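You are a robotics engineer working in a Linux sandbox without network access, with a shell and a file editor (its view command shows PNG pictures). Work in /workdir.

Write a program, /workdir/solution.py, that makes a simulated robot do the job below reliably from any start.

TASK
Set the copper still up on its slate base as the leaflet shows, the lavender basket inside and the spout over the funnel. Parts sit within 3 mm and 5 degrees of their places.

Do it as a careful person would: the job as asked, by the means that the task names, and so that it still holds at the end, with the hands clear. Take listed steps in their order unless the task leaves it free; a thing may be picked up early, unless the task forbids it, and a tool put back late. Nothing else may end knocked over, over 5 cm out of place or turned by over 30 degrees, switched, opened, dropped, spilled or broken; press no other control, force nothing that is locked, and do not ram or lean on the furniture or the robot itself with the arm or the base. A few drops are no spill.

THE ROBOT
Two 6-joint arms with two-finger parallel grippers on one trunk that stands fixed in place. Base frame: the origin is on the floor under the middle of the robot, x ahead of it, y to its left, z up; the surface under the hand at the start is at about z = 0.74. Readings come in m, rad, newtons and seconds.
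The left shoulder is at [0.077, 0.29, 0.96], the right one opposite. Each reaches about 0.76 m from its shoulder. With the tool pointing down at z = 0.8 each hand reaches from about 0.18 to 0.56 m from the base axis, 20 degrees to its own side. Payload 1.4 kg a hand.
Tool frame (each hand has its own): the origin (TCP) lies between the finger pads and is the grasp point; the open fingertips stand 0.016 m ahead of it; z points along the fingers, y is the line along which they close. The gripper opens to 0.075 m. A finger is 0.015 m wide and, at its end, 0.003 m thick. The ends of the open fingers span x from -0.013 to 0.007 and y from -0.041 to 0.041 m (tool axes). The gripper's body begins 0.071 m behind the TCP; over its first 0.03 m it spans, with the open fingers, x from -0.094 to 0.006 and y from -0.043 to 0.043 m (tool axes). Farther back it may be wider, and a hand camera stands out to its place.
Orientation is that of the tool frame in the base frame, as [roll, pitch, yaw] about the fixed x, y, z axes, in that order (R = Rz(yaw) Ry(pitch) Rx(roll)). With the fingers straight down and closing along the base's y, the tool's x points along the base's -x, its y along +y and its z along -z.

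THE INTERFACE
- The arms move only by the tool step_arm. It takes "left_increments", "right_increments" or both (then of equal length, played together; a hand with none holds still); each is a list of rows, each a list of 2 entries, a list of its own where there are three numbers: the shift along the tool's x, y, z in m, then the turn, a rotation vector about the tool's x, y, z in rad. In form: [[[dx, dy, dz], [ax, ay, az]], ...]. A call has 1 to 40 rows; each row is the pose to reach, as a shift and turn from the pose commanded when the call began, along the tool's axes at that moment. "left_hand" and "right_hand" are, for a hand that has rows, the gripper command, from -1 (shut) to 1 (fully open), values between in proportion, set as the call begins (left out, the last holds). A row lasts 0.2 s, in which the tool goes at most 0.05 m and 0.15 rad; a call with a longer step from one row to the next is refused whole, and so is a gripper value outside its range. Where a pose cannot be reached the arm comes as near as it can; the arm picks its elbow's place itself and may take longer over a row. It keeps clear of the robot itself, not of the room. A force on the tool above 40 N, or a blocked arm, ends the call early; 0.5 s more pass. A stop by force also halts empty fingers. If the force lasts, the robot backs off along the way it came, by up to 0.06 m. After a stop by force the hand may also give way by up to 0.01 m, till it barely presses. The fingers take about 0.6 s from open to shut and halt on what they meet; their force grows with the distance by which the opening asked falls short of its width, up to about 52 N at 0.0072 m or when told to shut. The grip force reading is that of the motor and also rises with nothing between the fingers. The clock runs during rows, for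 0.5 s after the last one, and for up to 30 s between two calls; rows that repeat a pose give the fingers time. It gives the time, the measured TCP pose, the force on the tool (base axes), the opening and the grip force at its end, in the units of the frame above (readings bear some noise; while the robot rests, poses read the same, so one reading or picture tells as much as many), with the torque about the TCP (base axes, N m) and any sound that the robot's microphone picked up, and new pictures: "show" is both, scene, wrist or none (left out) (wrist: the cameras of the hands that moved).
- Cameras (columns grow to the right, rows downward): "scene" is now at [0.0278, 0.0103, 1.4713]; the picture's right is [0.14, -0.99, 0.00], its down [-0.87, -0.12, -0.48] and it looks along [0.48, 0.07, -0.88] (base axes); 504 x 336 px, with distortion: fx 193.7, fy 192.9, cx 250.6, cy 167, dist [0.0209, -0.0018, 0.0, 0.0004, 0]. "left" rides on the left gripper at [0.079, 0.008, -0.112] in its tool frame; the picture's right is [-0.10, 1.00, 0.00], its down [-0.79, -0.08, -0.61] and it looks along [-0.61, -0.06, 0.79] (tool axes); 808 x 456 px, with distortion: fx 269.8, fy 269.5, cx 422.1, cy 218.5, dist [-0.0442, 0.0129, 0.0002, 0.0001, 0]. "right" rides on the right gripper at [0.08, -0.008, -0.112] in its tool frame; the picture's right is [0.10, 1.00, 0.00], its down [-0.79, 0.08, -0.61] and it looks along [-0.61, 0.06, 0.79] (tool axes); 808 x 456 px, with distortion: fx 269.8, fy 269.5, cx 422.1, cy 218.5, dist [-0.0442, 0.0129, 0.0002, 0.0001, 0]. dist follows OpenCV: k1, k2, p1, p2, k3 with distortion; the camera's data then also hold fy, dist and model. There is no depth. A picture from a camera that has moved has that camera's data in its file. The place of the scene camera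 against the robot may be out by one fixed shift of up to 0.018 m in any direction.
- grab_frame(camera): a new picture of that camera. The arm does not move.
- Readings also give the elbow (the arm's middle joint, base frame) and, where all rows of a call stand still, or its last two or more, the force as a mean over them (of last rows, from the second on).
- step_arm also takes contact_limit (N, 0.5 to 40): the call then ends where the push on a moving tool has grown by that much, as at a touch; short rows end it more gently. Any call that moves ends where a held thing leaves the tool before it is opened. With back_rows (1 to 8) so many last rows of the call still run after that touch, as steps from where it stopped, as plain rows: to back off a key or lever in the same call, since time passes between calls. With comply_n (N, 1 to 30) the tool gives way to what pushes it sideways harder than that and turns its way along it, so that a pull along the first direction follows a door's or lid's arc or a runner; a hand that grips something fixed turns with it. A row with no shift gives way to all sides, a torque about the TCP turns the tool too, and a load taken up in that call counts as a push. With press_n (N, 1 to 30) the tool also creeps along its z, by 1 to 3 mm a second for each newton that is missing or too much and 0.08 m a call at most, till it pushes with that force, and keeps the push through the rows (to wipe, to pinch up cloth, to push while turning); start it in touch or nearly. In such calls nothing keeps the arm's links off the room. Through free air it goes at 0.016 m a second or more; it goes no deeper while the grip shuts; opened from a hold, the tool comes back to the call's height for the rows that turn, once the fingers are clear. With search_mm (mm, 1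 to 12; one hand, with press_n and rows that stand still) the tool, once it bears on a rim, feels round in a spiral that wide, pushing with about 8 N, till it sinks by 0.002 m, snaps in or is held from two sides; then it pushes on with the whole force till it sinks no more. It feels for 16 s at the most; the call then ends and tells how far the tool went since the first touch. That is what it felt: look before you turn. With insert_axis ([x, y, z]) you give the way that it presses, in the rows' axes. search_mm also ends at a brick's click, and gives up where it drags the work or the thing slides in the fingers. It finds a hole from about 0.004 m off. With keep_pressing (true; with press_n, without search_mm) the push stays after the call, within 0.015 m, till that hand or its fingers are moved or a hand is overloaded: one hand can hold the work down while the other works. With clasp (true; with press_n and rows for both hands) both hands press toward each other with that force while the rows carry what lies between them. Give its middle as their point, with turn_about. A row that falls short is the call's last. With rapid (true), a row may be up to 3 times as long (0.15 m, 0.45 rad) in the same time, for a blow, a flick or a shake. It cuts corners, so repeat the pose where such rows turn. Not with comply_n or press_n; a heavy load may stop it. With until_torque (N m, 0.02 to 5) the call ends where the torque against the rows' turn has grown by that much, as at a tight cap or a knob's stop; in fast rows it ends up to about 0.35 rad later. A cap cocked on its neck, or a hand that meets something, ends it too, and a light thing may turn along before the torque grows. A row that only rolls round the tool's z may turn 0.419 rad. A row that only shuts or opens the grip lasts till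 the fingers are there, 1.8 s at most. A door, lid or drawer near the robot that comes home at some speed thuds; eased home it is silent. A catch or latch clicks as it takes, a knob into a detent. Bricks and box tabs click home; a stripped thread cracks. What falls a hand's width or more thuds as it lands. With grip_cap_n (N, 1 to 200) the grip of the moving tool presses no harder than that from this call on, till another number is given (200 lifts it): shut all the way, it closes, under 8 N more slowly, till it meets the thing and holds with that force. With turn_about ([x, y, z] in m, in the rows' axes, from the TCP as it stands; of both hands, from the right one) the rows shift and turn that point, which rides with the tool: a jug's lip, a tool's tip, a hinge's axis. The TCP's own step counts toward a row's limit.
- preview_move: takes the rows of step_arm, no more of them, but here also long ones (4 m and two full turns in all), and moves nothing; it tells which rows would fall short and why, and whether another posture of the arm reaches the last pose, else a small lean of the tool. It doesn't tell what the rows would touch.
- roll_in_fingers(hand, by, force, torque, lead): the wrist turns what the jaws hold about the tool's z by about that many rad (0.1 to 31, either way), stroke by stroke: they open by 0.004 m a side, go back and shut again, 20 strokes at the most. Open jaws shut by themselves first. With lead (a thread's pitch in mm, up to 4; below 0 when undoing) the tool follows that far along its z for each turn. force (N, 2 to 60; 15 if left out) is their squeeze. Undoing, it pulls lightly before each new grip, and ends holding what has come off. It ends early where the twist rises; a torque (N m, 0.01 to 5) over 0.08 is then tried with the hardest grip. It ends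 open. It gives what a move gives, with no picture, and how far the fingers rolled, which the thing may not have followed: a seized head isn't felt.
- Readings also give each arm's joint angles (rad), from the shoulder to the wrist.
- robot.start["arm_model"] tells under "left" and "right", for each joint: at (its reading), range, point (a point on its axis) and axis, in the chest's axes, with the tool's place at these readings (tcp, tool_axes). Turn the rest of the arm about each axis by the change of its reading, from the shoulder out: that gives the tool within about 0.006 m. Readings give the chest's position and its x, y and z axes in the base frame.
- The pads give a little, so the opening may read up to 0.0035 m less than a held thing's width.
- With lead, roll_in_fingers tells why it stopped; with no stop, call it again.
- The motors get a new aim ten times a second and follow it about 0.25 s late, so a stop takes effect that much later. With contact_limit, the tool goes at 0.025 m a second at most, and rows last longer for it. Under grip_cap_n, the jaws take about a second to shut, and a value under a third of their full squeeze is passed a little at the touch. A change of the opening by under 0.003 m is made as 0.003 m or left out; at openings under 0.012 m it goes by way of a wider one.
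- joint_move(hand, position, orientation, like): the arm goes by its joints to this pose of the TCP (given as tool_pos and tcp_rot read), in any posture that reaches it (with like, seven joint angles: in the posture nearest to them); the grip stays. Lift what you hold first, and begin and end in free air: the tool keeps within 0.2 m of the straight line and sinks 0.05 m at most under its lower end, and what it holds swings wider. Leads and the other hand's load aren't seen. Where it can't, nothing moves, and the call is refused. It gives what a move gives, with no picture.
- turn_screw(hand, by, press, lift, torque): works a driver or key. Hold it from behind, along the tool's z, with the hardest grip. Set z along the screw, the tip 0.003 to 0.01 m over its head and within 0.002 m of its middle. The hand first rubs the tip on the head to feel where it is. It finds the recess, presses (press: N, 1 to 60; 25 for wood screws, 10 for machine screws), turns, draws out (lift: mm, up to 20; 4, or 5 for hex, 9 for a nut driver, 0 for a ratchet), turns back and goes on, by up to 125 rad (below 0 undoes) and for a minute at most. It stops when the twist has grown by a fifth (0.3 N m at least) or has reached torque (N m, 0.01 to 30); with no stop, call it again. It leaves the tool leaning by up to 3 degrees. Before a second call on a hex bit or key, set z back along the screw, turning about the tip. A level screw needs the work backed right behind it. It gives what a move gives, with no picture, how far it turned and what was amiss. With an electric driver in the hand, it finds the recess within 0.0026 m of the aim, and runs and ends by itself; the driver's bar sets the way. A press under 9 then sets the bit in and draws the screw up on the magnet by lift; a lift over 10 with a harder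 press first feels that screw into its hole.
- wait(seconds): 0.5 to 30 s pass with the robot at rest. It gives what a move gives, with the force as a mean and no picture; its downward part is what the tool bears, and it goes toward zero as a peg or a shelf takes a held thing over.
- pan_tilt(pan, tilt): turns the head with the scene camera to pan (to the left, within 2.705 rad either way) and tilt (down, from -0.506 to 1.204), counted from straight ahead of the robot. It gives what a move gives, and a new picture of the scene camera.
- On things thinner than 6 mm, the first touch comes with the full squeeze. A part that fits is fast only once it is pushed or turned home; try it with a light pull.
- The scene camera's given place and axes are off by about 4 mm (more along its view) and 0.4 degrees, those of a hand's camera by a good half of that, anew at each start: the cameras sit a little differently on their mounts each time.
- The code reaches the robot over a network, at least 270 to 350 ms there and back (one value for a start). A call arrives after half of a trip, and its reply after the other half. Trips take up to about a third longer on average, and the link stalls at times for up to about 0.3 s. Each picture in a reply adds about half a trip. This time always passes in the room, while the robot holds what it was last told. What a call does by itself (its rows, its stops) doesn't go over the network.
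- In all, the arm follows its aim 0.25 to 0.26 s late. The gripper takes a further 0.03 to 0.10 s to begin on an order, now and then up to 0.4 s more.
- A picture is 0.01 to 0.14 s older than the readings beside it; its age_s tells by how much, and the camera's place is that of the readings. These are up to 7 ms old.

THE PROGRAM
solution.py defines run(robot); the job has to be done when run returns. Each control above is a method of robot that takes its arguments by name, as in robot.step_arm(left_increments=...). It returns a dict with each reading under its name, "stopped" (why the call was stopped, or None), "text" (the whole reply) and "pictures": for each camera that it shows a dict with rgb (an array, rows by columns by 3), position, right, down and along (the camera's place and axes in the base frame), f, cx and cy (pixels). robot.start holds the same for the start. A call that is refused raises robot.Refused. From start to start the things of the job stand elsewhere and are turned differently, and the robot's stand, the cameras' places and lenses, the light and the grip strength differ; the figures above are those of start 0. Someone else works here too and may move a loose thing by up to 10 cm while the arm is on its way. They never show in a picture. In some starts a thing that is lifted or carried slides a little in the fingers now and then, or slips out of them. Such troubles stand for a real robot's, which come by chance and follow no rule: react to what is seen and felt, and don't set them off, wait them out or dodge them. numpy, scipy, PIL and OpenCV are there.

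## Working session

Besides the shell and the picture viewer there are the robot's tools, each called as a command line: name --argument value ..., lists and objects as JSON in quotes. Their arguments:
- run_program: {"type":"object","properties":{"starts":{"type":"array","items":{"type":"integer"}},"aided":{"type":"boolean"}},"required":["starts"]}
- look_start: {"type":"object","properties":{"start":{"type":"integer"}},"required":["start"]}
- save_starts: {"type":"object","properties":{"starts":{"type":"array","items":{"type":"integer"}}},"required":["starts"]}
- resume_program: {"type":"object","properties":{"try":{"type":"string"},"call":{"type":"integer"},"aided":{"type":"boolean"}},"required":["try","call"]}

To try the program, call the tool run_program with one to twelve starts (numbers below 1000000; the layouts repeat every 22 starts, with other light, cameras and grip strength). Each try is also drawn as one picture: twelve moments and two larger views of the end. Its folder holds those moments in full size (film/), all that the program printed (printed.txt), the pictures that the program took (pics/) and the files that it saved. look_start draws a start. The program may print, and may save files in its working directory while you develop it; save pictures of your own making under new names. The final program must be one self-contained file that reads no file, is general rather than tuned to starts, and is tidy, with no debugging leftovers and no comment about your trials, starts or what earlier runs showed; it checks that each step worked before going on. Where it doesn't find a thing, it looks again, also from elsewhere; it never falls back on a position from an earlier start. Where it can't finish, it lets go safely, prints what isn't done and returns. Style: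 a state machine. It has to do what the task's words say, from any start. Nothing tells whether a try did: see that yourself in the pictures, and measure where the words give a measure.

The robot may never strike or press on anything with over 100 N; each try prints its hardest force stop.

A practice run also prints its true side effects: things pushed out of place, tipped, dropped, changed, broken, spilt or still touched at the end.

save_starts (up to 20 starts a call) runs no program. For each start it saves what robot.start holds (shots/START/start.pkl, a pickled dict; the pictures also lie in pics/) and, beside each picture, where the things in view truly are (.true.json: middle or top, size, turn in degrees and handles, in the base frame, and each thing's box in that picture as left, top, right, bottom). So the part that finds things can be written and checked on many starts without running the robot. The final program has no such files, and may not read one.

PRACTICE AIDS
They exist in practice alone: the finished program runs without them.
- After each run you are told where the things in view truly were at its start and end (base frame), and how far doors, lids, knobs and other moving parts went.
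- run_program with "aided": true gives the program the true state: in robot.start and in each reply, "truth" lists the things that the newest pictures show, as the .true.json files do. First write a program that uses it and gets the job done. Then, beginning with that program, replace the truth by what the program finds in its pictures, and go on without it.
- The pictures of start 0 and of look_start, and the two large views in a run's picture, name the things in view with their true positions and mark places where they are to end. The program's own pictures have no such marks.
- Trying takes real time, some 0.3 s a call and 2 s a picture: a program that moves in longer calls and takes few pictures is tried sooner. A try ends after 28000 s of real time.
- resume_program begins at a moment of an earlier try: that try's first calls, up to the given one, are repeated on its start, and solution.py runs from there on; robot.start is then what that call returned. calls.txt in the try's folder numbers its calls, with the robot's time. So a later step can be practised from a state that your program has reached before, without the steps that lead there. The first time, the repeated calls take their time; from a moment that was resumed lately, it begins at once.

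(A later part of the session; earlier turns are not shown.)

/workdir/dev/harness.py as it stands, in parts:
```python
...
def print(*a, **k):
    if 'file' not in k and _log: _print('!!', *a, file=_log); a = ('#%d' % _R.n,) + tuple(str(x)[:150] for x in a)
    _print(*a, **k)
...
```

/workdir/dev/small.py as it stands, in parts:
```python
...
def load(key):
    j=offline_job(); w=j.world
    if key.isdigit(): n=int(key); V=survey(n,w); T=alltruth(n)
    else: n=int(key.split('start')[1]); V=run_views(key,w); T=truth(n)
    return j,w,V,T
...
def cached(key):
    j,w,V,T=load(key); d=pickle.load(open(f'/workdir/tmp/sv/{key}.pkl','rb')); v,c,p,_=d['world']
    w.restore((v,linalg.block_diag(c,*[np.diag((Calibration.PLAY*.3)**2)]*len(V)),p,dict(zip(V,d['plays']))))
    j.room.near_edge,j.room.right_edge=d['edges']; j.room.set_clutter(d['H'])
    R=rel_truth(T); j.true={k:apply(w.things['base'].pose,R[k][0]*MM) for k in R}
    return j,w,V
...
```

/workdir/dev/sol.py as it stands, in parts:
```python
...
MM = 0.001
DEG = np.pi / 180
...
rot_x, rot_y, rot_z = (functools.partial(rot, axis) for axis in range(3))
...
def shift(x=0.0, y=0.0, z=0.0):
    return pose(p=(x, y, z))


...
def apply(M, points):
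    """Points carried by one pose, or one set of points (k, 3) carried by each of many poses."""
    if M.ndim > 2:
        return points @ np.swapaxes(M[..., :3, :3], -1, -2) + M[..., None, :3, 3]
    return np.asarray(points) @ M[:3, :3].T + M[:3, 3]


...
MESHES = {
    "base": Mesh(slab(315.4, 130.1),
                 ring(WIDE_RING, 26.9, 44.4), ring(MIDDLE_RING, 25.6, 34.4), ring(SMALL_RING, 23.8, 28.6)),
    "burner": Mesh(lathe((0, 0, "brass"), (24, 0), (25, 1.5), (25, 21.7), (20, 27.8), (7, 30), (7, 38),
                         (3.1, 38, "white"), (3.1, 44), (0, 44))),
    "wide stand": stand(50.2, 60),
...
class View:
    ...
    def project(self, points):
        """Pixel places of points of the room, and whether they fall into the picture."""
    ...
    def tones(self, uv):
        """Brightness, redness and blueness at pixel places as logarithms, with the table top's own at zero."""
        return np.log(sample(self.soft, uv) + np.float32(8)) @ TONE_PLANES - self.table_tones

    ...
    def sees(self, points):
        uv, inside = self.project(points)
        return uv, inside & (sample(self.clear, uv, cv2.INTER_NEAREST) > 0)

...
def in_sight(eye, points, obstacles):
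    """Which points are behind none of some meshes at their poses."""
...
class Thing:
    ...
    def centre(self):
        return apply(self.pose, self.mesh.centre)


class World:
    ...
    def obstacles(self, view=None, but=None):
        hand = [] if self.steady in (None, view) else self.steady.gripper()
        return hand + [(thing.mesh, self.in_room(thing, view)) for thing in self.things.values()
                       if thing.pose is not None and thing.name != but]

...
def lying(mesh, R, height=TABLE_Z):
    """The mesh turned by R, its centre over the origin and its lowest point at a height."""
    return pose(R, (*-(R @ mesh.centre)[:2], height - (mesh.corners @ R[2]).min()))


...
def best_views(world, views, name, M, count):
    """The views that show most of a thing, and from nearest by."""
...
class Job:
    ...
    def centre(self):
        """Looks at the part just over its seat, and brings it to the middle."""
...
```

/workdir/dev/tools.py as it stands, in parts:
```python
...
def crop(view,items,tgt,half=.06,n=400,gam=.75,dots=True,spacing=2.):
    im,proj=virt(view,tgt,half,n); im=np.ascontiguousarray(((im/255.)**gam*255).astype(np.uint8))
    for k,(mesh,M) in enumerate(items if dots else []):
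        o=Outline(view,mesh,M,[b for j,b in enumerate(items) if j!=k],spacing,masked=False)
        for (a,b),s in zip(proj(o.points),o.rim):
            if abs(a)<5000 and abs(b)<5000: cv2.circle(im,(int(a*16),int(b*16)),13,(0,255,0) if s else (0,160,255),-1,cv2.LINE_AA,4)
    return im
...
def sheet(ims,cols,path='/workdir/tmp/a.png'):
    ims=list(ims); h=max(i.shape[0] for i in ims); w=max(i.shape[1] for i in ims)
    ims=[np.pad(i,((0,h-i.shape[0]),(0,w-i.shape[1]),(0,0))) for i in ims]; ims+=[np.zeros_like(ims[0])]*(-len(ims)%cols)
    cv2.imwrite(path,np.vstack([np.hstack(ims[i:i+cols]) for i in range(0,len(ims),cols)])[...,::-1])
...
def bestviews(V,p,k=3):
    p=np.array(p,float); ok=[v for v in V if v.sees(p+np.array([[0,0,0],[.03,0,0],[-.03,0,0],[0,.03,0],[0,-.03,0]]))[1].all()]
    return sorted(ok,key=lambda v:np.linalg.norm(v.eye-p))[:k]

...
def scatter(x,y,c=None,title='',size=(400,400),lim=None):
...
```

```bash
cat /tmp/bash_jobs.1000/80dd0cb6ea94/stdout /tmp/bash_jobs.1000/80dd0cb6ea94/stderr | cut -c1-1500
```

```text
61

real	0m0.687s
user	0m0.583s
sys	0m0.152s

real	10m49.498s
user	20m50.807s
sys	0m12.291s
pipe 61 ranks Counter({0: 31, -1: 27, 7: 1, 11: 1, 4: 1}) true [0.   0.94 1.01 1.2 ] false [0.47 0.65 0.94]
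    021/7 t0.94(near 0.94) f0.51 r-1; 023/50 t0.00(near 0.87) f0.53 r7; 026/94 t0.00(near 0.90) f0.61 r11; 2 t1.22(near 1.22) f0.94[0.72, 50.0, 0.44] r-1; 6 t0.00(near 0.87) f0.55 r4
thermometer 61 ranks Counter({0: 58, 1: 2, 99: 1}) true [0.   1.03 1.07 1.13] false [0.61 0.76 0.89]
    021/12 t1.11(near 1.11) f0.74[0.62, 55.0, 0.24] r0; 021/18 t1.17(near 1.17) f0.74[0.74, 73.0, 0.0] r0; 021/7 t0.89(near 0.89) f0.65 r0; 023/46 t1.21(near 1.21) f0.77[0.77, 73.0, 0.0] r0; 023/48 t1.18(near 1.18) f0.84[0.74, 42.0, 0.21] r0; 023/62 t1.15(near 1.15) f0.79[0.71, 72.0, 0.16] r0; 024/73 t1.10(near 1.10) f0.73[0.53, 172.0, 0.4] r0; 024/85 t1.23(near 1.23) f0.89[0.75, 48.0, 0.29] r0; 026/89 t1.05(near 1.05) f0.77[0.74, 35.0, 0.25] r1; 027/106 t0.00(near 0.00) f0.58 r99; 2 t1.23(near 1.23) f0.78[0.77, 84.0, 0.01] r0; 19 t1.23(near 1.23) f0.76[0.66, 38.0, 0.27] r0
funnel 61 ranks Counter({0: 45, 1: 7, -1: 5, 2: 2, 4: 1, 5: 1}) true [1.05 1.11 1.12 1.2 ] false [0.57 0.79 1.09]
    021/14 t1.25(near 1.25) f0.92[0.8, 49.0, 0.25] r0; 021/16 t1.20(near 1.20) f0.74[1.0, 19.0, 0.54] r0; 021/5 t1.22(near 1.22) f1.04[0.79, 52.0, 0.5] r0; 023/46 t1.16(near 1.16) f1.09[0.92, 37.0, 0.48] r0; 024/73 t1.20(near 1.20) f0.79[0.73, 41.0, 0.11] r0; 024/75 t1.19(near 1.19) f0.81[0.57, 77.0, 0.47] r1; 025/80 t1.26(near 1.26) f0.72[0.49, 82.0, 0.47] r4; 2 t1.26(near 1.26) f0.79[0.86, 28.0, 0.39] r0; 11 t1.24(near 1.24) f1.01[1.0, 30.0, 0.51] r0; 31 t1.18(near 1.18) f1.08[0.75, 63.0, 0.66] r5
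```

View /workdir/tmp/a.png

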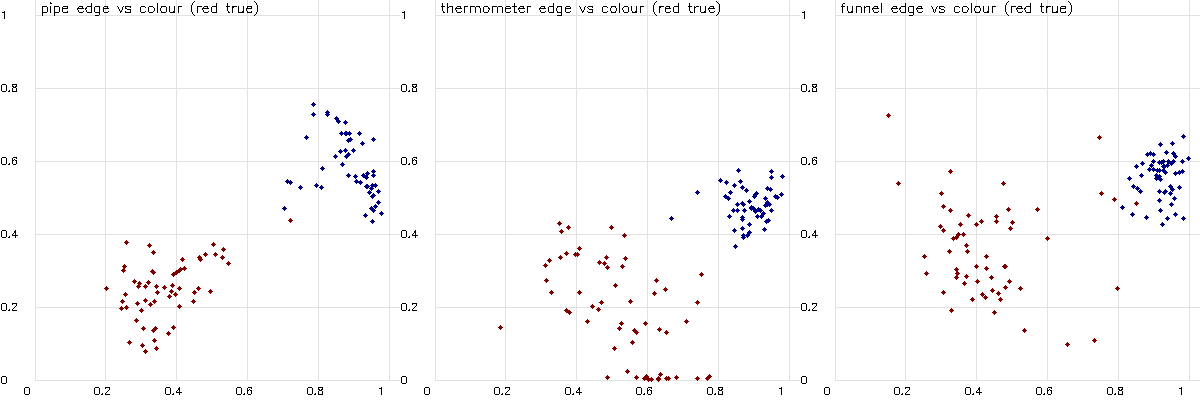

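```bash
cd /workdir && cat > tmp/sm3.py <<'EOF'
from small import *
D=pickle.load(open('/workdir/tmp/small.pkl','rb')); ims=[]
for key,k,r in D:
    sc=r[:,3]*np.minimum(1,r[:,4]/40)+.5*r[:,5]; far=r[:,2]>30
    if far.any() and sc[far].max()>.83:
        i=np.flatnonzero(far)[sc[far].argmax()]; c=r[i,7:10]; j,w,V=cached(key); print(key,k,r[i].round(2),j.true.get(k))
        vs=bestviews(V,c,2)
        ims+=[crop(v,[],c,.06,200,dots=False) for v in (vs+vs+V[:2])[:2]]
sheet(ims,6)
EOF
./py tmp/sm3.py
```

```text
021_start14 funnel [  8.   108.44 108.89   0.8   49.     0.25   5.     0.27   0.25   0.76] [0.22 0.15 0.76]
021_start5 funnel [  3.   291.07 302.81   0.79  52.     0.5    5.     0.56   0.     0.76] [0.27 0.11 0.76]
023_start46 funnel [ 12.   238.5  239.91   0.92  37.     0.48   5.     0.49  -0.21   0.76] [ 0.29 -0.07  0.76]
023_start48 thermometer [  3.   243.09 243.77   0.74  42.     0.21   4.     0.48  -0.09   0.75] [ 0.36 -0.3   0.75]
024_start85 thermometer [  3.   289.41 291.27   0.75  48.     0.29   5.     0.57  -0.22   0.75] [ 0.32 -0.07  0.75]
2 pipe [ 5.   88.47 89.56  0.72 50.    0.44  2.    0.59 -0.12  0.75] [ 0.54 -0.05  0.79]
11 funnel [  9.   278.03 279.43   1.    30.     0.51   4.     0.39  -0.16   0.76] [0.29 0.1  0.76]
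31 funnel [  2.   338.73 331.8    0.75  63.     0.66   5.     0.57   0.03   0.76] [ 0.61 -0.3   0.76]
```

View /workdir/tmp/a.png

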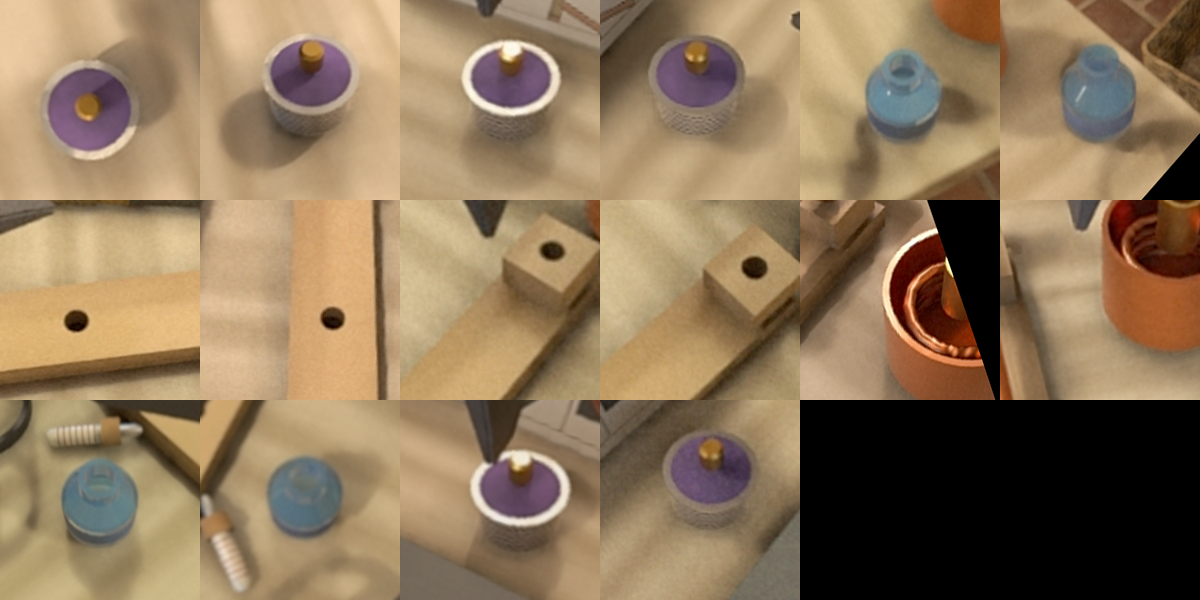

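```bash
cd /workdir && cat > tmp/sm4.py <<'EOF'
from small import *
ims=[]
for key in ('027_start106','025_start84','023_start62','021_start18','027_start103','026_start89'):
    j,w,V=cached(key); c=j.true['thermometer']; M=w.things['thermometer'].pose
    ok=M is not None and np.linalg.norm(w.things['thermometer'].centre()-c)<.01
    if not ok: M=shift(*c[:2],0)@lying(MESHES['thermometer'],rot_z(0)@rot_x(96*DEG))
    w.things['thermometer'].pose=M
    X_=[]
    for v in best_views(w,V,'thermometer',M,3):
        t=lambda P: np.median(v.tones(v.project(apply(M,np.array(P)*MM))[0]),0)
        ring=c*(1,1,0)+np.array([(.018*np.cos(a),.045*np.sin(a),.74) for a in np.arange(0,6.28,.3)])
        X_.append(np.r_[t([(0,0,z) for z in range(32,58,2)]),t([(0,0,z) for z in (18,20,22)]),np.median(v.tones(v.project(ring)[0]),0)])
    print(key,'white/cork/table',np.mean(X_,0))
    # table chroma against brightness
    P=np.mgrid[0.17:0.6:0.006,-0.3:0.5:0.006,.74:1].reshape(3,-1).T; A=[]
    for v in V[1::3]:
        uv,s=v.sees(P); s[s]=in_sight(v.eye,P[s],w.obstacles()); A.append(np.c_[v.tones(uv[s]),P[s,0]][::5])
    A=np.vstack(A); ims.append(scatter(A[:,0],A[:,2],A[:,3],key+' blue vs bright',(400,300),((-1.6,.5),(-.3,.4))))
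sheet(ims,3)
EOF
./py tmp/sm4.py
```

```text
027_start106 white/cork/table [-0.27  0.02  0.12 -0.87  0.16 -0.15 -0.59 -0.    0.05]
025_start84 white/cork/table [-0.08  0.02  0.1  -0.75  0.18 -0.19 -0.46  0.01  0.02]
023_start62 white/cork/table [-0.21  0.01  0.11 -0.76  0.16 -0.16 -0.54 -0.    0.01]
021_start18 white/cork/table [-0.21  0.02  0.1  -0.8   0.16 -0.15 -0.54  0.01 -0.01]
027_start103 white/cork/table [-0.1   0.02  0.11 -0.48  0.21 -0.24 -0.17  0.01 -0.02]
026_start89 white/cork/table [ 0.06  0.    0.12 -0.52  0.2  -0.22 -0.41  0.12 -0.1 ]
```

View /workdir/tmp/a.png

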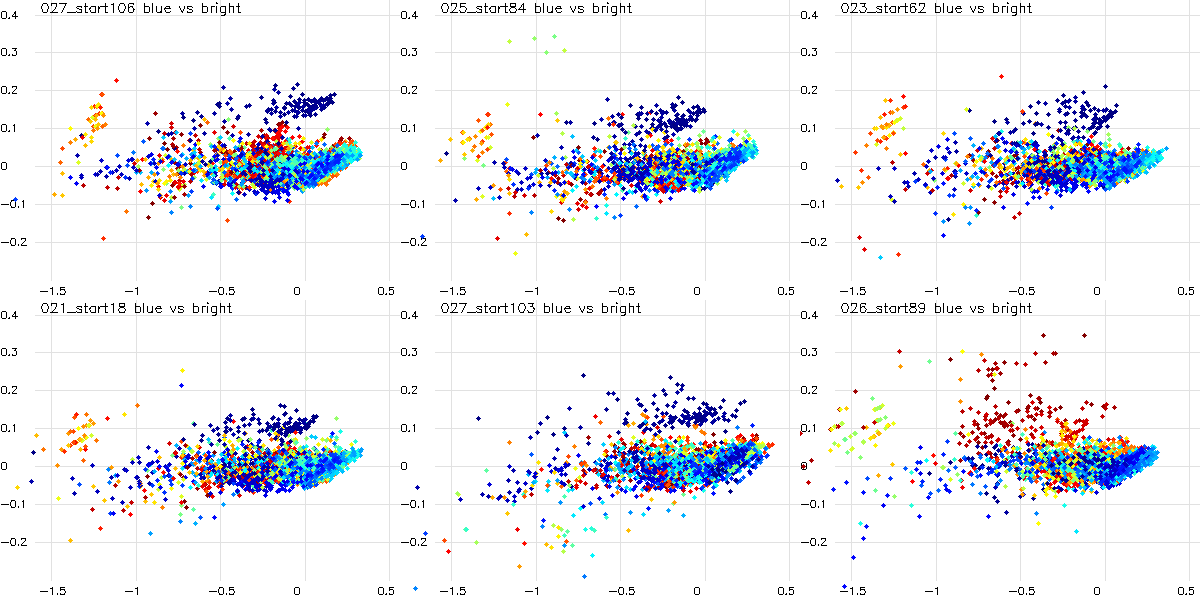

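```bash
cd /workdir && wc -l src/* && cat src/00* src/40*
```

```text
   101 src/00_head.py
   122 src/10_kinematics.py
   154 src/20_mesh.py
    72 src/30_shapes.py
   397 src/40_vision.py
   370 src/50_find.py
   212 src/60_room.py
   336 src/65_plan.py
   149 src/70_motion.py
   556 src/80_job.py
  2469 total
"""Sets up the copper still on its slate base, in the order of the leaflet.

The hand cameras fit known outlines of the parts; the same fit calibrates the soft arms.
A state machine then takes each part through look, plan, pick, carry, seat and check.
"""
import collections
import contextlib
import functools
import itertools

import cv2
import numpy as np
from scipy import linalg, ndimage, sparse
from scipy.spatial import cKDTree
from scipy.spatial.distance import cdist
from scipy.spatial.transform import Rotation

MM = 0.001
DEG = np.pi / 180
TABLE_Z = 0.74
DECK_FRONT, DECK_TOP = 0.1566, 0.855
HANDS = ("left", "right")
X, Y, Z = np.eye(3)


# ---------------------------------------------------------------- poses

def turn(vector):
    return cv2.Rodrigues(np.asarray(vector, float))[0]


def turn_vector(R):
    return Rotation.from_matrix(R).as_rotvec()


def rot(axis, angle):
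    """Turns about the x, y or z axis (0, 1, 2), one for each angle."""
    i, j = (axis + 1) % 3, (axis + 2) % 3
    R = np.zeros(np.shape(angle) + (3, 3))
    R[..., axis, axis] = 1
    R[..., i, i] = R[..., j, j] = np.cos(angle)
    R[..., j, i] = np.sin(angle)
    R[..., i, j] = -R[..., j, i]
    return R


rot_x, rot_y, rot_z = (functools.partial(rot, axis) for axis in range(3))


def pose(R=np.eye(3), p=(0, 0, 0)):
    M = np.zeros(np.broadcast_shapes(R.shape[:-2], np.shape(p)[:-1]) + (4, 4))
    M[..., :3, :3], M[..., :3, 3], M[..., 3, 3] = R, p, 1
    return M


def shift(x=0.0, y=0.0, z=0.0):
    return pose(p=(x, y, z))


def inverse(M):
    back = np.swapaxes(M[..., :3, :3], -1, -2)
    return pose(back, -(back @ M[..., :3, 3:])[..., 0])


def apply(M, points):
    """Points carried by one pose, or one set of points (k, 3) carried by each of many poses."""
    if M.ndim > 2:
        return points @ np.swapaxes(M[..., :3, :3], -1, -2) + M[..., None, :3, 3]
    return np.asarray(points) @ M[:3, :3].T + M[:3, 3]


def offset(A, B):
    """The shift and the turn vector, in the room's axes, that take the pose A to the pose B."""
    return np.r_[B[:3, 3] - A[:3, 3], turn_vector(B[:3, :3] @ A[:3, :3].T)]


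def nudged(M, by):
    return pose(turn(by[3:]) @ M[:3, :3], M[:3, 3] + by[:3])


def unit(v):
    return v / (np.linalg.norm(v, axis=-1, keepdims=True) + 1e-12)


def angle_between(a, b):
    return np.arccos(np.clip(unit(a) @ unit(b), -1, 1))


def wrap(a):
    return (a + np.pi) % (2 * np.pi) - np.pi


def heading(v):
    return np.arctan2(v[1], v[0])


def pointing_down(yaw=0.0, pitch=0.0, roll=0.0):
    """Tool axes with the fingers down, then leant by pitch towards the bearing yaw."""
    return rot_z(yaw) @ rot_y(np.pi - pitch) @ rot_z(roll)


# ---------------------------------------------------------------- pictures and the fit of outlines

BEARINGS = 8
PLANES = np.float32([[1 / 3, 1.2, 0], [1 / 3, -1.2, 1.2], [1 / 3, 0, -1.2]])  # from red, green and blue
TONE_PLANES = np.float32([[1 / 3, 1, 0], [1 / 3, -1, -1], [1 / 3, 0, 1]])


def tool_pose(reply, hand):
    R = Rotation.from_euler("xyz", reply[hand + "_tcp_rot"]).as_matrix()
    return pose(R, reply[hand + "_tool_pos"])


def sample(image, uv, method=cv2.INTER_LINEAR):
    """The image's values at pixel places (..., 2)."""
    flat = np.asarray(uv, np.float32).reshape(-1, 2)
    padded = np.vstack([flat, np.zeros((-len(flat) % 1024 + 1024, 2), np.float32)]).reshape(-1, 1024, 2)
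    values = cv2.remap(image, padded, None, method, borderMode=cv2.BORDER_REPLICATE)
    return values.reshape((-1,) + image.shape[2:])[:len(flat)].reshape(uv.shape[:-1] + image.shape[2:])


class View:
    """One picture of a hand camera, with the arm's state when it was taken."""

    def __init__(self, calibration, picture, q, gap):
        self.calibration, self.hand, self.q, self.gap = calibration, calibration.hand, q, gap
        self.rgb = picture["rgb"]
        self.focal = np.array([picture["f"], picture.get("fy", picture["f"])])
        self.middle = np.array([picture["cx"], picture["cy"]])
        self.distortion = picture.get("dist", np.zeros(5))
        self.play = np.zeros(6)
        self.update()
        self.clear = self.clear_of_gripper()
        self.distances = self.edge_distances()
        self.soft, self.table_tones = cv2.GaussianBlur(self.rgb, (0, 0), 0.6), np.float32(0)
        self.table_tones = self.tones_of_table()

    def update(self):
        self.frames = self.calibration.frames(self.q, self.play)
        self.tool = self.frames[-1]
        self.camera = self.tool @ self.calibration.mount()
        self.eye = self.camera[:3, 3]

    def project(self, points):
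        """Pixel places of points of the room, and whether they fall into the picture."""
        local = (points - self.eye) @ self.camera[:3, :3]
        xy = np.clip(local[..., :2] / np.maximum(local[..., 2:], 1e-3), -2.2, 2.2)
        k1, k2, p1, p2, k3 = self.distortion
        x, y = xy[..., 0], xy[..., 1]
        r2 = x * x + y * y
        radial = 1 + r2 * (k1 + r2 * (k2 + r2 * k3))
        u = (x * radial + 2 * p1 * x * y + p2 * (r2 + 2 * x * x)) * self.focal[0] + self.middle[0]
        v = (y * radial + p1 * (r2 + 2 * y * y) + 2 * p2 * x * y) * self.focal[1] + self.middle[1]
        rows, columns = self.rgb.shape[:2]
        inside = (local[..., 2] > 0.02) & (u > 3) & (u < columns - 4) & (v > 3) & (v < rows - 4)
        return np.stack([u, v], -1), inside

    def gripper(self):
        """The meshes of the hand's two fingers and its body, with their poses."""
        return [(mesh, self.tool @ shift(y=side * self.gap / 2)) for side, mesh in FINGERS.items()] + [(PALM, self.tool)]

    def clear_of_gripper(self):
        """A mask of the pixels that the hand's own body and fingers leave free."""
        mask = np.ones(self.rgb.shape[:2], np.uint8)
        for mesh, M in self.gripper():
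            for quad in self.project(apply(M, mesh.quads))[0]:
                cv2.fillConvexPoly(mask, quad.round().astype(np.int32), 0)
        return cv2.erode(mask, np.ones((7, 7), np.uint8))

    def tones(self, uv):
        """Brightness, redness and blueness at pixel places as logarithms, with the table top's own at zero."""
        return np.log(sample(self.soft, uv) + np.float32(8)) @ TONE_PLANES - self.table_tones

    def tones_of_table(self):
        uv, seen = self.sees(np.mgrid[0.18:0.62:0.008, -0.25:0.55:0.008, TABLE_Z:1].reshape(3, -1).T)
        table = self.tones(uv[seen] if seen.sum() > 100 else np.argwhere(self.clear.T)[::50])
        low, high = np.percentile(table[:, 0], (45, 90))
        return np.median(table[(table[:, 0] >= low) & (table[:, 0] <= high)], 0)

    def edge_distances(self):
        """One picture below the other for each bearing: quarter pixels to the nearest edge of that bearing."""
        smooth = cv2.GaussianBlur(self.rgb @ PLANES, (0, 0), 0.8)
        du, dv = (cv2.Sobel(smooth, cv2.CV_32F, k, 1 - k) / 8 for k in (1, 0))
        uu, vv, uv = (du * du).sum(2), (dv * dv).sum(2), (du * dv).sum(2)
        bearing = np.arctan2(2 * uv, uu - vv) / 2
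        strength = 1000 * np.sqrt(uu + vv) / (smooth[..., 0] + 30)
        edges = cv2.Canny(*((strength * f(bearing)).astype(np.int16) for f in (np.cos, np.sin)), 30, 55, L2gradient=True)
        edges = (edges > 0) & (self.clear > 0)
        steps = bearing / np.pi * BEARINGS
        others = [~edges | (np.abs((steps - k + BEARINGS / 2) % BEARINGS - BEARINGS / 2) > 0.9) for k in range(BEARINGS)]
        distances = [cv2.distanceTransform(mask.astype(np.uint8), cv2.DIST_L2, 3) for mask in others]
        return np.minimum(4 * np.vstack(distances), 255).astype(np.uint8)

    def distance_to_edge(self, uv, normal):
        rows = self.rgb.shape[0]
        bearing = np.round(np.arctan2(normal[:, 1], normal[:, 0]) / np.pi * BEARINGS) % BEARINGS
        places = np.stack([uv[..., 0], np.clip(uv[..., 1], 0, rows - 1) + np.float32(rows * bearing)], -1)
        return sample(self.distances, places, cv2.INTER_NEAREST) / np.float32(4)

    def sees(self, points):
        uv, inside = self.project(points)
        return uv, inside & (sample(self.clear, uv, cv2.INTER_NEAREST) > 0)

    def edges_across(self, uv, normal, reach):
        """The strongest edges on short lines across an outline: their offsets (px) and contrasts."""
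        steps = np.arange(-reach - 1, reach + 1.25, 0.5)
        tangent = normal[:, ::-1] * (1, -1)
        lines = uv[:, None] + steps[:, None] * normal[:, None]
        profile = sum(sample(self.rgb, lines + k * tangent[:, None], cv2.INTER_CUBIC) @ PLANES for k in (-1, 0, 1)) / 3
        slope = np.linalg.norm(profile[:, 3:] - profile[:, :-3], axis=2)
        a, b, c = slope[:, :-2], slope[:, 1:-1], slope[:, 2:]
        peak = (b > a) & (b >= c)
        offset = steps[1:-4] + 0.75 + peak * 0.25 * (a - c) / np.minimum(a - 2 * b + c, -1e-6)
        contrast = peak * b / ((profile[:, 4:-1, 0] + profile[:, 1:-4, 0]) / 2 + 30)
        best = np.argsort(-contrast, axis=1)[:, :4]
        return np.take_along_axis(offset, best, 1), np.take_along_axis(contrast, best, 1)


def behind_deck(eyes, points):
    """Whether the robot's own deck hides points from eyes above it."""
    ahead, down = DECK_FRONT + 8 * MM - eyes[..., 0], eyes[..., 2] - DECK_TOP
    return (ahead > 0) & (down * (points - eyes)[..., 0] < ahead * (eyes - points)[..., 2])


def in_sight(eye, points, obstacles):
    """Which points are behind none of some meshes at their poses."""
    seen, points = ~behind_deck(eye, points), points + 2 * MM * unit(eye - points)
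    for mesh, M in obstacles:
        back = inverse(M)
        seen[seen] = mesh.cast(apply(back, eye), apply(back, points[seen]))[0] > 1
    return seen


class Outline:
    """What a view should show of a mesh at a pose."""

    def __init__(self, view, mesh, M, others=(), spacing=3.0, masked=True):
        points, normal, rim, face = mesh.outline(apply(inverse(M), view.eye), spacing / view.focal[0])
        points, normal = apply(M, points), normal @ M[:3, :3].T
        uv, seen = view.sees(points) if masked else view.project(points)
        seen[seen] = in_sight(view.eye, points[seen], others)
        self.points, self.uv, self.rim, self.stuff = points[seen], uv[seen], rim[seen], mesh.stuff[face[seen]]
        normal, self.round = normal[seen], mesh.round[face[seen]]
        along = unit(np.cross(self.points - view.eye, normal))
        self.normal = unit(view.project(self.points + 1e-4 * along)[0] - self.uv)[:, ::-1] * (1, -1)
        gain = ((view.project(self.points + 1e-4 * normal)[0] - self.uv) * self.normal).sum(1) / 1e-4
        self.normal *= np.sign(gain)[:, None]
        pull = normal * np.abs(gain)[:, None]
        facet_moment = self.round * (np.cross(self.points - M[:3, 3], pull) @ M[:3, 2])
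        self.wrench = np.hstack([pull, np.cross(self.points, pull) - np.outer(facet_moment, M[:3, 2])])

    def __len__(self):
        return len(self.uv)

    def only(self, chosen):
        for field in ("points", "uv", "rim", "round", "stuff", "normal", "wrench"):
            setattr(self, field, getattr(self, field)[chosen])
        return self

    def flow(self, view):
        """How the pixels move with each part of a twist."""
        ways = [np.broadcast_to(axis, self.points.shape) for axis in (X, Y, Z)]
        ways += [np.cross(axis, self.points) for axis in (X, Y, Z)]
        return np.stack([(view.project(self.points + 1e-4 * way)[0] - self.uv) / 1e-4 for way in ways], -1)

    def match(self, view, reach):
        """For each point, the offset of the likeliest edge and a weight for it."""
        offset, contrast = view.edges_across(self.uv, self.normal, reach)
        merit = np.clip(contrast - 0.04, 0, 0.25) ** 1.5 * np.exp(-0.5 * (2.5 * offset / reach) ** 2)
        best = merit.argmax(1)[:, None]
        offset, merit = np.take_along_axis(offset, best, 1)[:, 0], np.take_along_axis(merit, best, 1)[:, 0]
        return offset, merit / (merit + 0.008) / (1 + (3 * offset / reach) ** 2) * np.where(self.rim, 1, 0.6)


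def finger_outlines(view):
    fingers = view.gripper()[:2]
    outlines = [Outline(view, *finger, [other], masked=False) for finger, other in zip(fingers, fingers[::-1])]
    return [o.only(o.rim & (apply(inverse(view.tool), o.points)[:, 2] > -44 * MM)) for o in outlines]


def twists_about(point, R=np.eye(3)):
    """Columns: shifts along, and turns about, the axes R set at a point."""
    return np.block([[R, np.cross(point, R.T).T], [np.zeros((3, 3)), R]])


class Thing:
    """A thing's pose is in the room's frame, or in the tool frame of the hand that holds it."""

    def __init__(self, name, mesh, slot):
        self.name, self.mesh, self.slot = name, mesh, slice(slot, slot + 6)
        self.pose, self.holder = None, None

    def centre(self):
        return apply(self.pose, self.mesh.centre)


class World:
    """All that is estimated, with one covariance: both arms' calibrations, the things' poses and some views' play."""

    EDGE_NOISE = 0.5
    FREE_POINTS = 30
    DRIFT = 0.08 * MM

    def __init__(self):
        size = len(Calibration.SPREAD)
        self.arms = {hand: Calibration(hand) for hand in HANDS}
        self.arm_slot = {hand: slice(k * size, (k + 1) * size) for k, hand in enumerate(HANDS)}
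        self.things = {name: Thing(name, mesh, 2 * size + 6 * k) for k, (name, mesh) in enumerate(MESHES.items())}
        self.first_covariance = np.diag(np.r_[Calibration.SPREAD, Calibration.SPREAD, np.ones(6 * len(MESHES))] ** 2)
        seats = np.r_[16:22, size + 16:size + 22]
        self.first_covariance[np.ix_(seats, seats)] += np.tile(np.diag(Calibration.TRUNK_SPREAD ** 2), (2, 2))
        self.covariance = self.first_covariance.copy()
        self.tools, self.views = {}, []
        self.steady = None  # a view whose hand holds still with its load while the other one moves

    def play_slot(self, view):
        first = len(self.first_covariance) + 6 * self.views.index(view)
        return slice(first, first + 6)

    def admit(self, view, earlier=(), slack=1.0):
        """Makes a new view's play one of the unknowns, and drops that of all others but some earlier ones."""
        kept = [each for each in self.views if each in earlier]
        index = np.r_[(slice(len(self.first_covariance)), *map(self.play_slot, kept))]
        self.covariance = linalg.block_diag(self.covariance[np.ix_(index, index)], np.diag(slack * Calibration.PLAY) ** 2)
        self.views = kept + [view]
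        return view

    def put(self, name, M, spread, holder=None, about=(0, 0, 0)):
        """Sets a thing's pose afresh. The spread is of shifts, and of turns about a point of its mesh."""
        thing = self.things[name]
        thing.pose, thing.holder = M.copy(), holder
        self.covariance[thing.slot, :] = self.covariance[:, thing.slot] = 0
        ways = twists_about(M[:3, :3] @ about) * spread
        self.covariance[thing.slot, thing.slot] = ways @ ways.T

    def age(self):
        """Lets all estimates grow a little less sure."""
        for slot in self.arm_slot.values():
            self.covariance[slot, slot] += np.diag(np.square(0.015 * Calibration.SPREAD))
        self.jolt(self.things, self.DRIFT)

    def jolt(self, names, spread):
        """Allows for things having been pushed a little along the table."""
        for name in names:
            slot = self.things[name].slot
            self.covariance[slot, slot] += np.diag(np.square(spread * np.array([1, 1, 0.3, 2, 2, 6])))

    def known(self):
        return [name for name, thing in self.things.items() if thing.pose is not None]

    def bearer(self, thing, view):
        """The view that tells where the hand stands that holds a thing, or None."""
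        return next((each for each in (view, self.steady) if each is not None and each.hand == thing.holder), None)

    def in_room(self, thing, view=None):
        if thing.holder is None:
            return thing.pose
        bearer = self.bearer(thing, view)
        return (self.tools[thing.holder] if bearer is None else bearer.tool) @ thing.pose

    def obstacles(self, view=None, but=None):
        hand = [] if self.steady in (None, view) else self.steady.gripper()
        return hand + [(thing.mesh, self.in_room(thing, view)) for thing in self.things.values()
                       if thing.pose is not None and thing.name != but]

    def outline(self, view, name, M=None, spacing=3.0):
        thing = self.things[name]
        return Outline(view, thing.mesh, self.in_room(thing, view) if M is None else M, self.obstacles(view, name), spacing)

    def snapshot(self):
        return ({hand: arm.values.copy() for hand, arm in self.arms.items()}, self.covariance.copy(),
                {name: (None if t.pose is None else t.pose.copy(), t.holder) for name, t in self.things.items()},
                {view: view.play.copy() for view in self.views})

    def restore(self, snapshot):
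        values, covariance, poses, plays = snapshot
        self.covariance, self.views = covariance.copy(), list(plays)
        for hand in HANDS:
            self.arms[hand].values = values[hand].copy()
        for name, (M, holder) in poses.items():
            self.things[name].pose, self.things[name].holder = None if M is None else M.copy(), holder
        for view, play in plays.items():
            view.play[:] = play
            view.update()

    def motions(self, view):
        """How the tool and the camera of a view move with each unknown."""
        slot, twists = self.arm_slot[view.hand].start, joint_twists(view.frames)
        tool = np.zeros((6, len(self.covariance)))
        tool[:, slot:slot + 6], tool[:, self.play_slot(view)] = twists + view.calibration.seat_twists(), twists
        tool[:, slot + 6:slot + 10] = (twists * view.calibration.torques(view.frames))[:, 1:5]
        tool[:, slot + 16:slot + 22] = twists_about(Calibration.CHEST)
        camera = tool.copy()
        camera[:, slot + 10:slot + 16] = twists_about(view.eye, view.camera[:3, :3])
        return tool, camera

    def search(self, views, names):
        """A coarse step for all estimates: tries many within their spread and keeps the best on the edges."""
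        count = len(self.covariance)
        root, seen = np.linalg.cholesky(self.covariance), []
        for view in views:
            camera = self.motions(view)[1]
            for outline, motion in filter(None, (self.relative_motion(view, name, camera, 3) for name in names)):
                if len(outline) >= 8:
                    seen.append((view, outline, motion @ root))
        if not seen:
            return np.zeros(count)
        total = sum(len(outline) for _, outline, _ in seen)
        seen = [(view, outline.only(slice(None, None, total // 400 + 1)), motion) for view, outline, motion in seen]
        flows = [outline.flow(view) @ motion for view, outline, motion in seen]
        stacked = np.concatenate(flows).reshape(-1, count)
        power, ways = np.linalg.eigh(stacked.T @ stacked / (len(stacked) / 2))
        ways, pixels = ways[:, power > 0.3], np.sqrt(power[power > 0.3])
        if not len(pixels):
            return np.zeros(count)
        flows = [np.float32(flow @ ways).reshape(-1, len(pixels)).T for flow in flows]
        random = np.random.default_rng(0)
        tries = random.normal(0, 1.3, (int(np.clip(20 * np.prod(np.maximum(pixels / 2, 1)), 300, 4000)), len(pixels)))
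        blur = max(2.0, pixels.max() / 3)
        while True:
            score = -0.004 * (tries ** 2).sum(1)
            for (view, outline, _), flow in zip(seen, flows):
                uv = np.float32(outline.uv) + (np.float32(tries) @ flow).reshape(len(tries), -1, 2)
                near = 1 / (1 + (view.distance_to_edge(uv, outline.normal) / blur) ** 2)
                score += near @ np.where(outline.rim, 1, 0.6) / (len(stacked) / 2)
            best = tries[np.argsort(-score)[:max(5, len(tries) // 40)]]
            if blur < 1.2:
                return root @ ways @ best[0]
            blur *= 0.75
            tries = np.vstack([best, np.repeat(best, 24, 0)])
            tries[len(best):] += random.normal(0, 1, tries[len(best):].shape) * np.minimum(0.7, 0.8 * blur / pixels)

    def fit(self, views, names, reaches=(4, 3, 2, 1.5), fingers=False, search=False, moved=0.0):
        """Moves all estimates so that the named things' outlines lie on edges in the views.

        They may begin by having moved away from the middle of their spread.
        """
        prior, moved = np.linalg.inv(self.covariance), moved + np.zeros(len(self.covariance))
        if search:
            moved += self.advance(self.search(views, names))
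        for reach in reaches:
            normal, pull = prior.copy(), -prior @ moved
            for view in views:
                tool, camera = self.motions(view)
                seen = [self.relative_motion(view, name, camera, reach) for name in names]
                if fingers:
                    seen += [(outline, tool - camera) for outline in finger_outlines(view)]
                for outline, motion in filter(None, seen):
                    if len(outline) < 8:
                        continue
                    offset, weight = outline.match(view, reach)
                    weight *= min(1, self.FREE_POINTS / (weight.sum() + 1e-9)) / max(self.EDGE_NOISE, reach / 6) ** 2
                    weighted = outline.wrench.T * weight
                    normal += motion.T @ (weighted @ outline.wrench) @ motion
                    pull += motion.T @ (weighted @ offset)
            moved += self.advance(np.linalg.solve(normal, pull))
        self.covariance = np.linalg.inv(normal)

    def relative_motion(self, view, name, camera, reach):
        """A thing's outline in a view, and how it moves against the camera with each unknown."""
        thing = self.things[name]
        bearer = self.bearer(thing, view)
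        if thing.pose is None or (thing.holder is not None and bearer is None):
            return None
        M = self.in_room(thing, view)
        if not view.project(apply(M, thing.mesh.corners[::7]))[1].any():
            return None
        if thing.holder is None:
            motion = -camera
            motion[:, thing.slot] = twists_about(M[:3, 3])
        else:
            motion = self.motions(bearer)[0] - camera
            motion[:, thing.slot] = twists_about(M[:3, 3], bearer.tool[:3, :3])
        return self.outline(view, name, M, max(2.5, reach)), motion

    def advance(self, step):
        for hand in HANDS:
            self.arms[hand].values += step[self.arm_slot[hand]]
        for thing in self.things.values():
            if thing.pose is not None:
                thing.pose = nudged(thing.pose, step[thing.slot])
        for view in self.views:
            view.play += step[self.play_slot(view)]
            view.update()
        return step

    def support(self, views, name, M=None):
        """The share of a thing's visible rim that lies on an edge, and how many rim points are visible."""
        good = total = 0
        for view in views:
            outline = self.outline(view, name, M)
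            if len(outline):
                offset, contrast = view.edges_across(outline.uv, outline.normal, 2)
                good += (((np.abs(offset) < 1.0) & (contrast > 0.07)).any(1) & outline.rim).sum()
                total += outline.rim.sum()
        return good / max(total, 1), total
```

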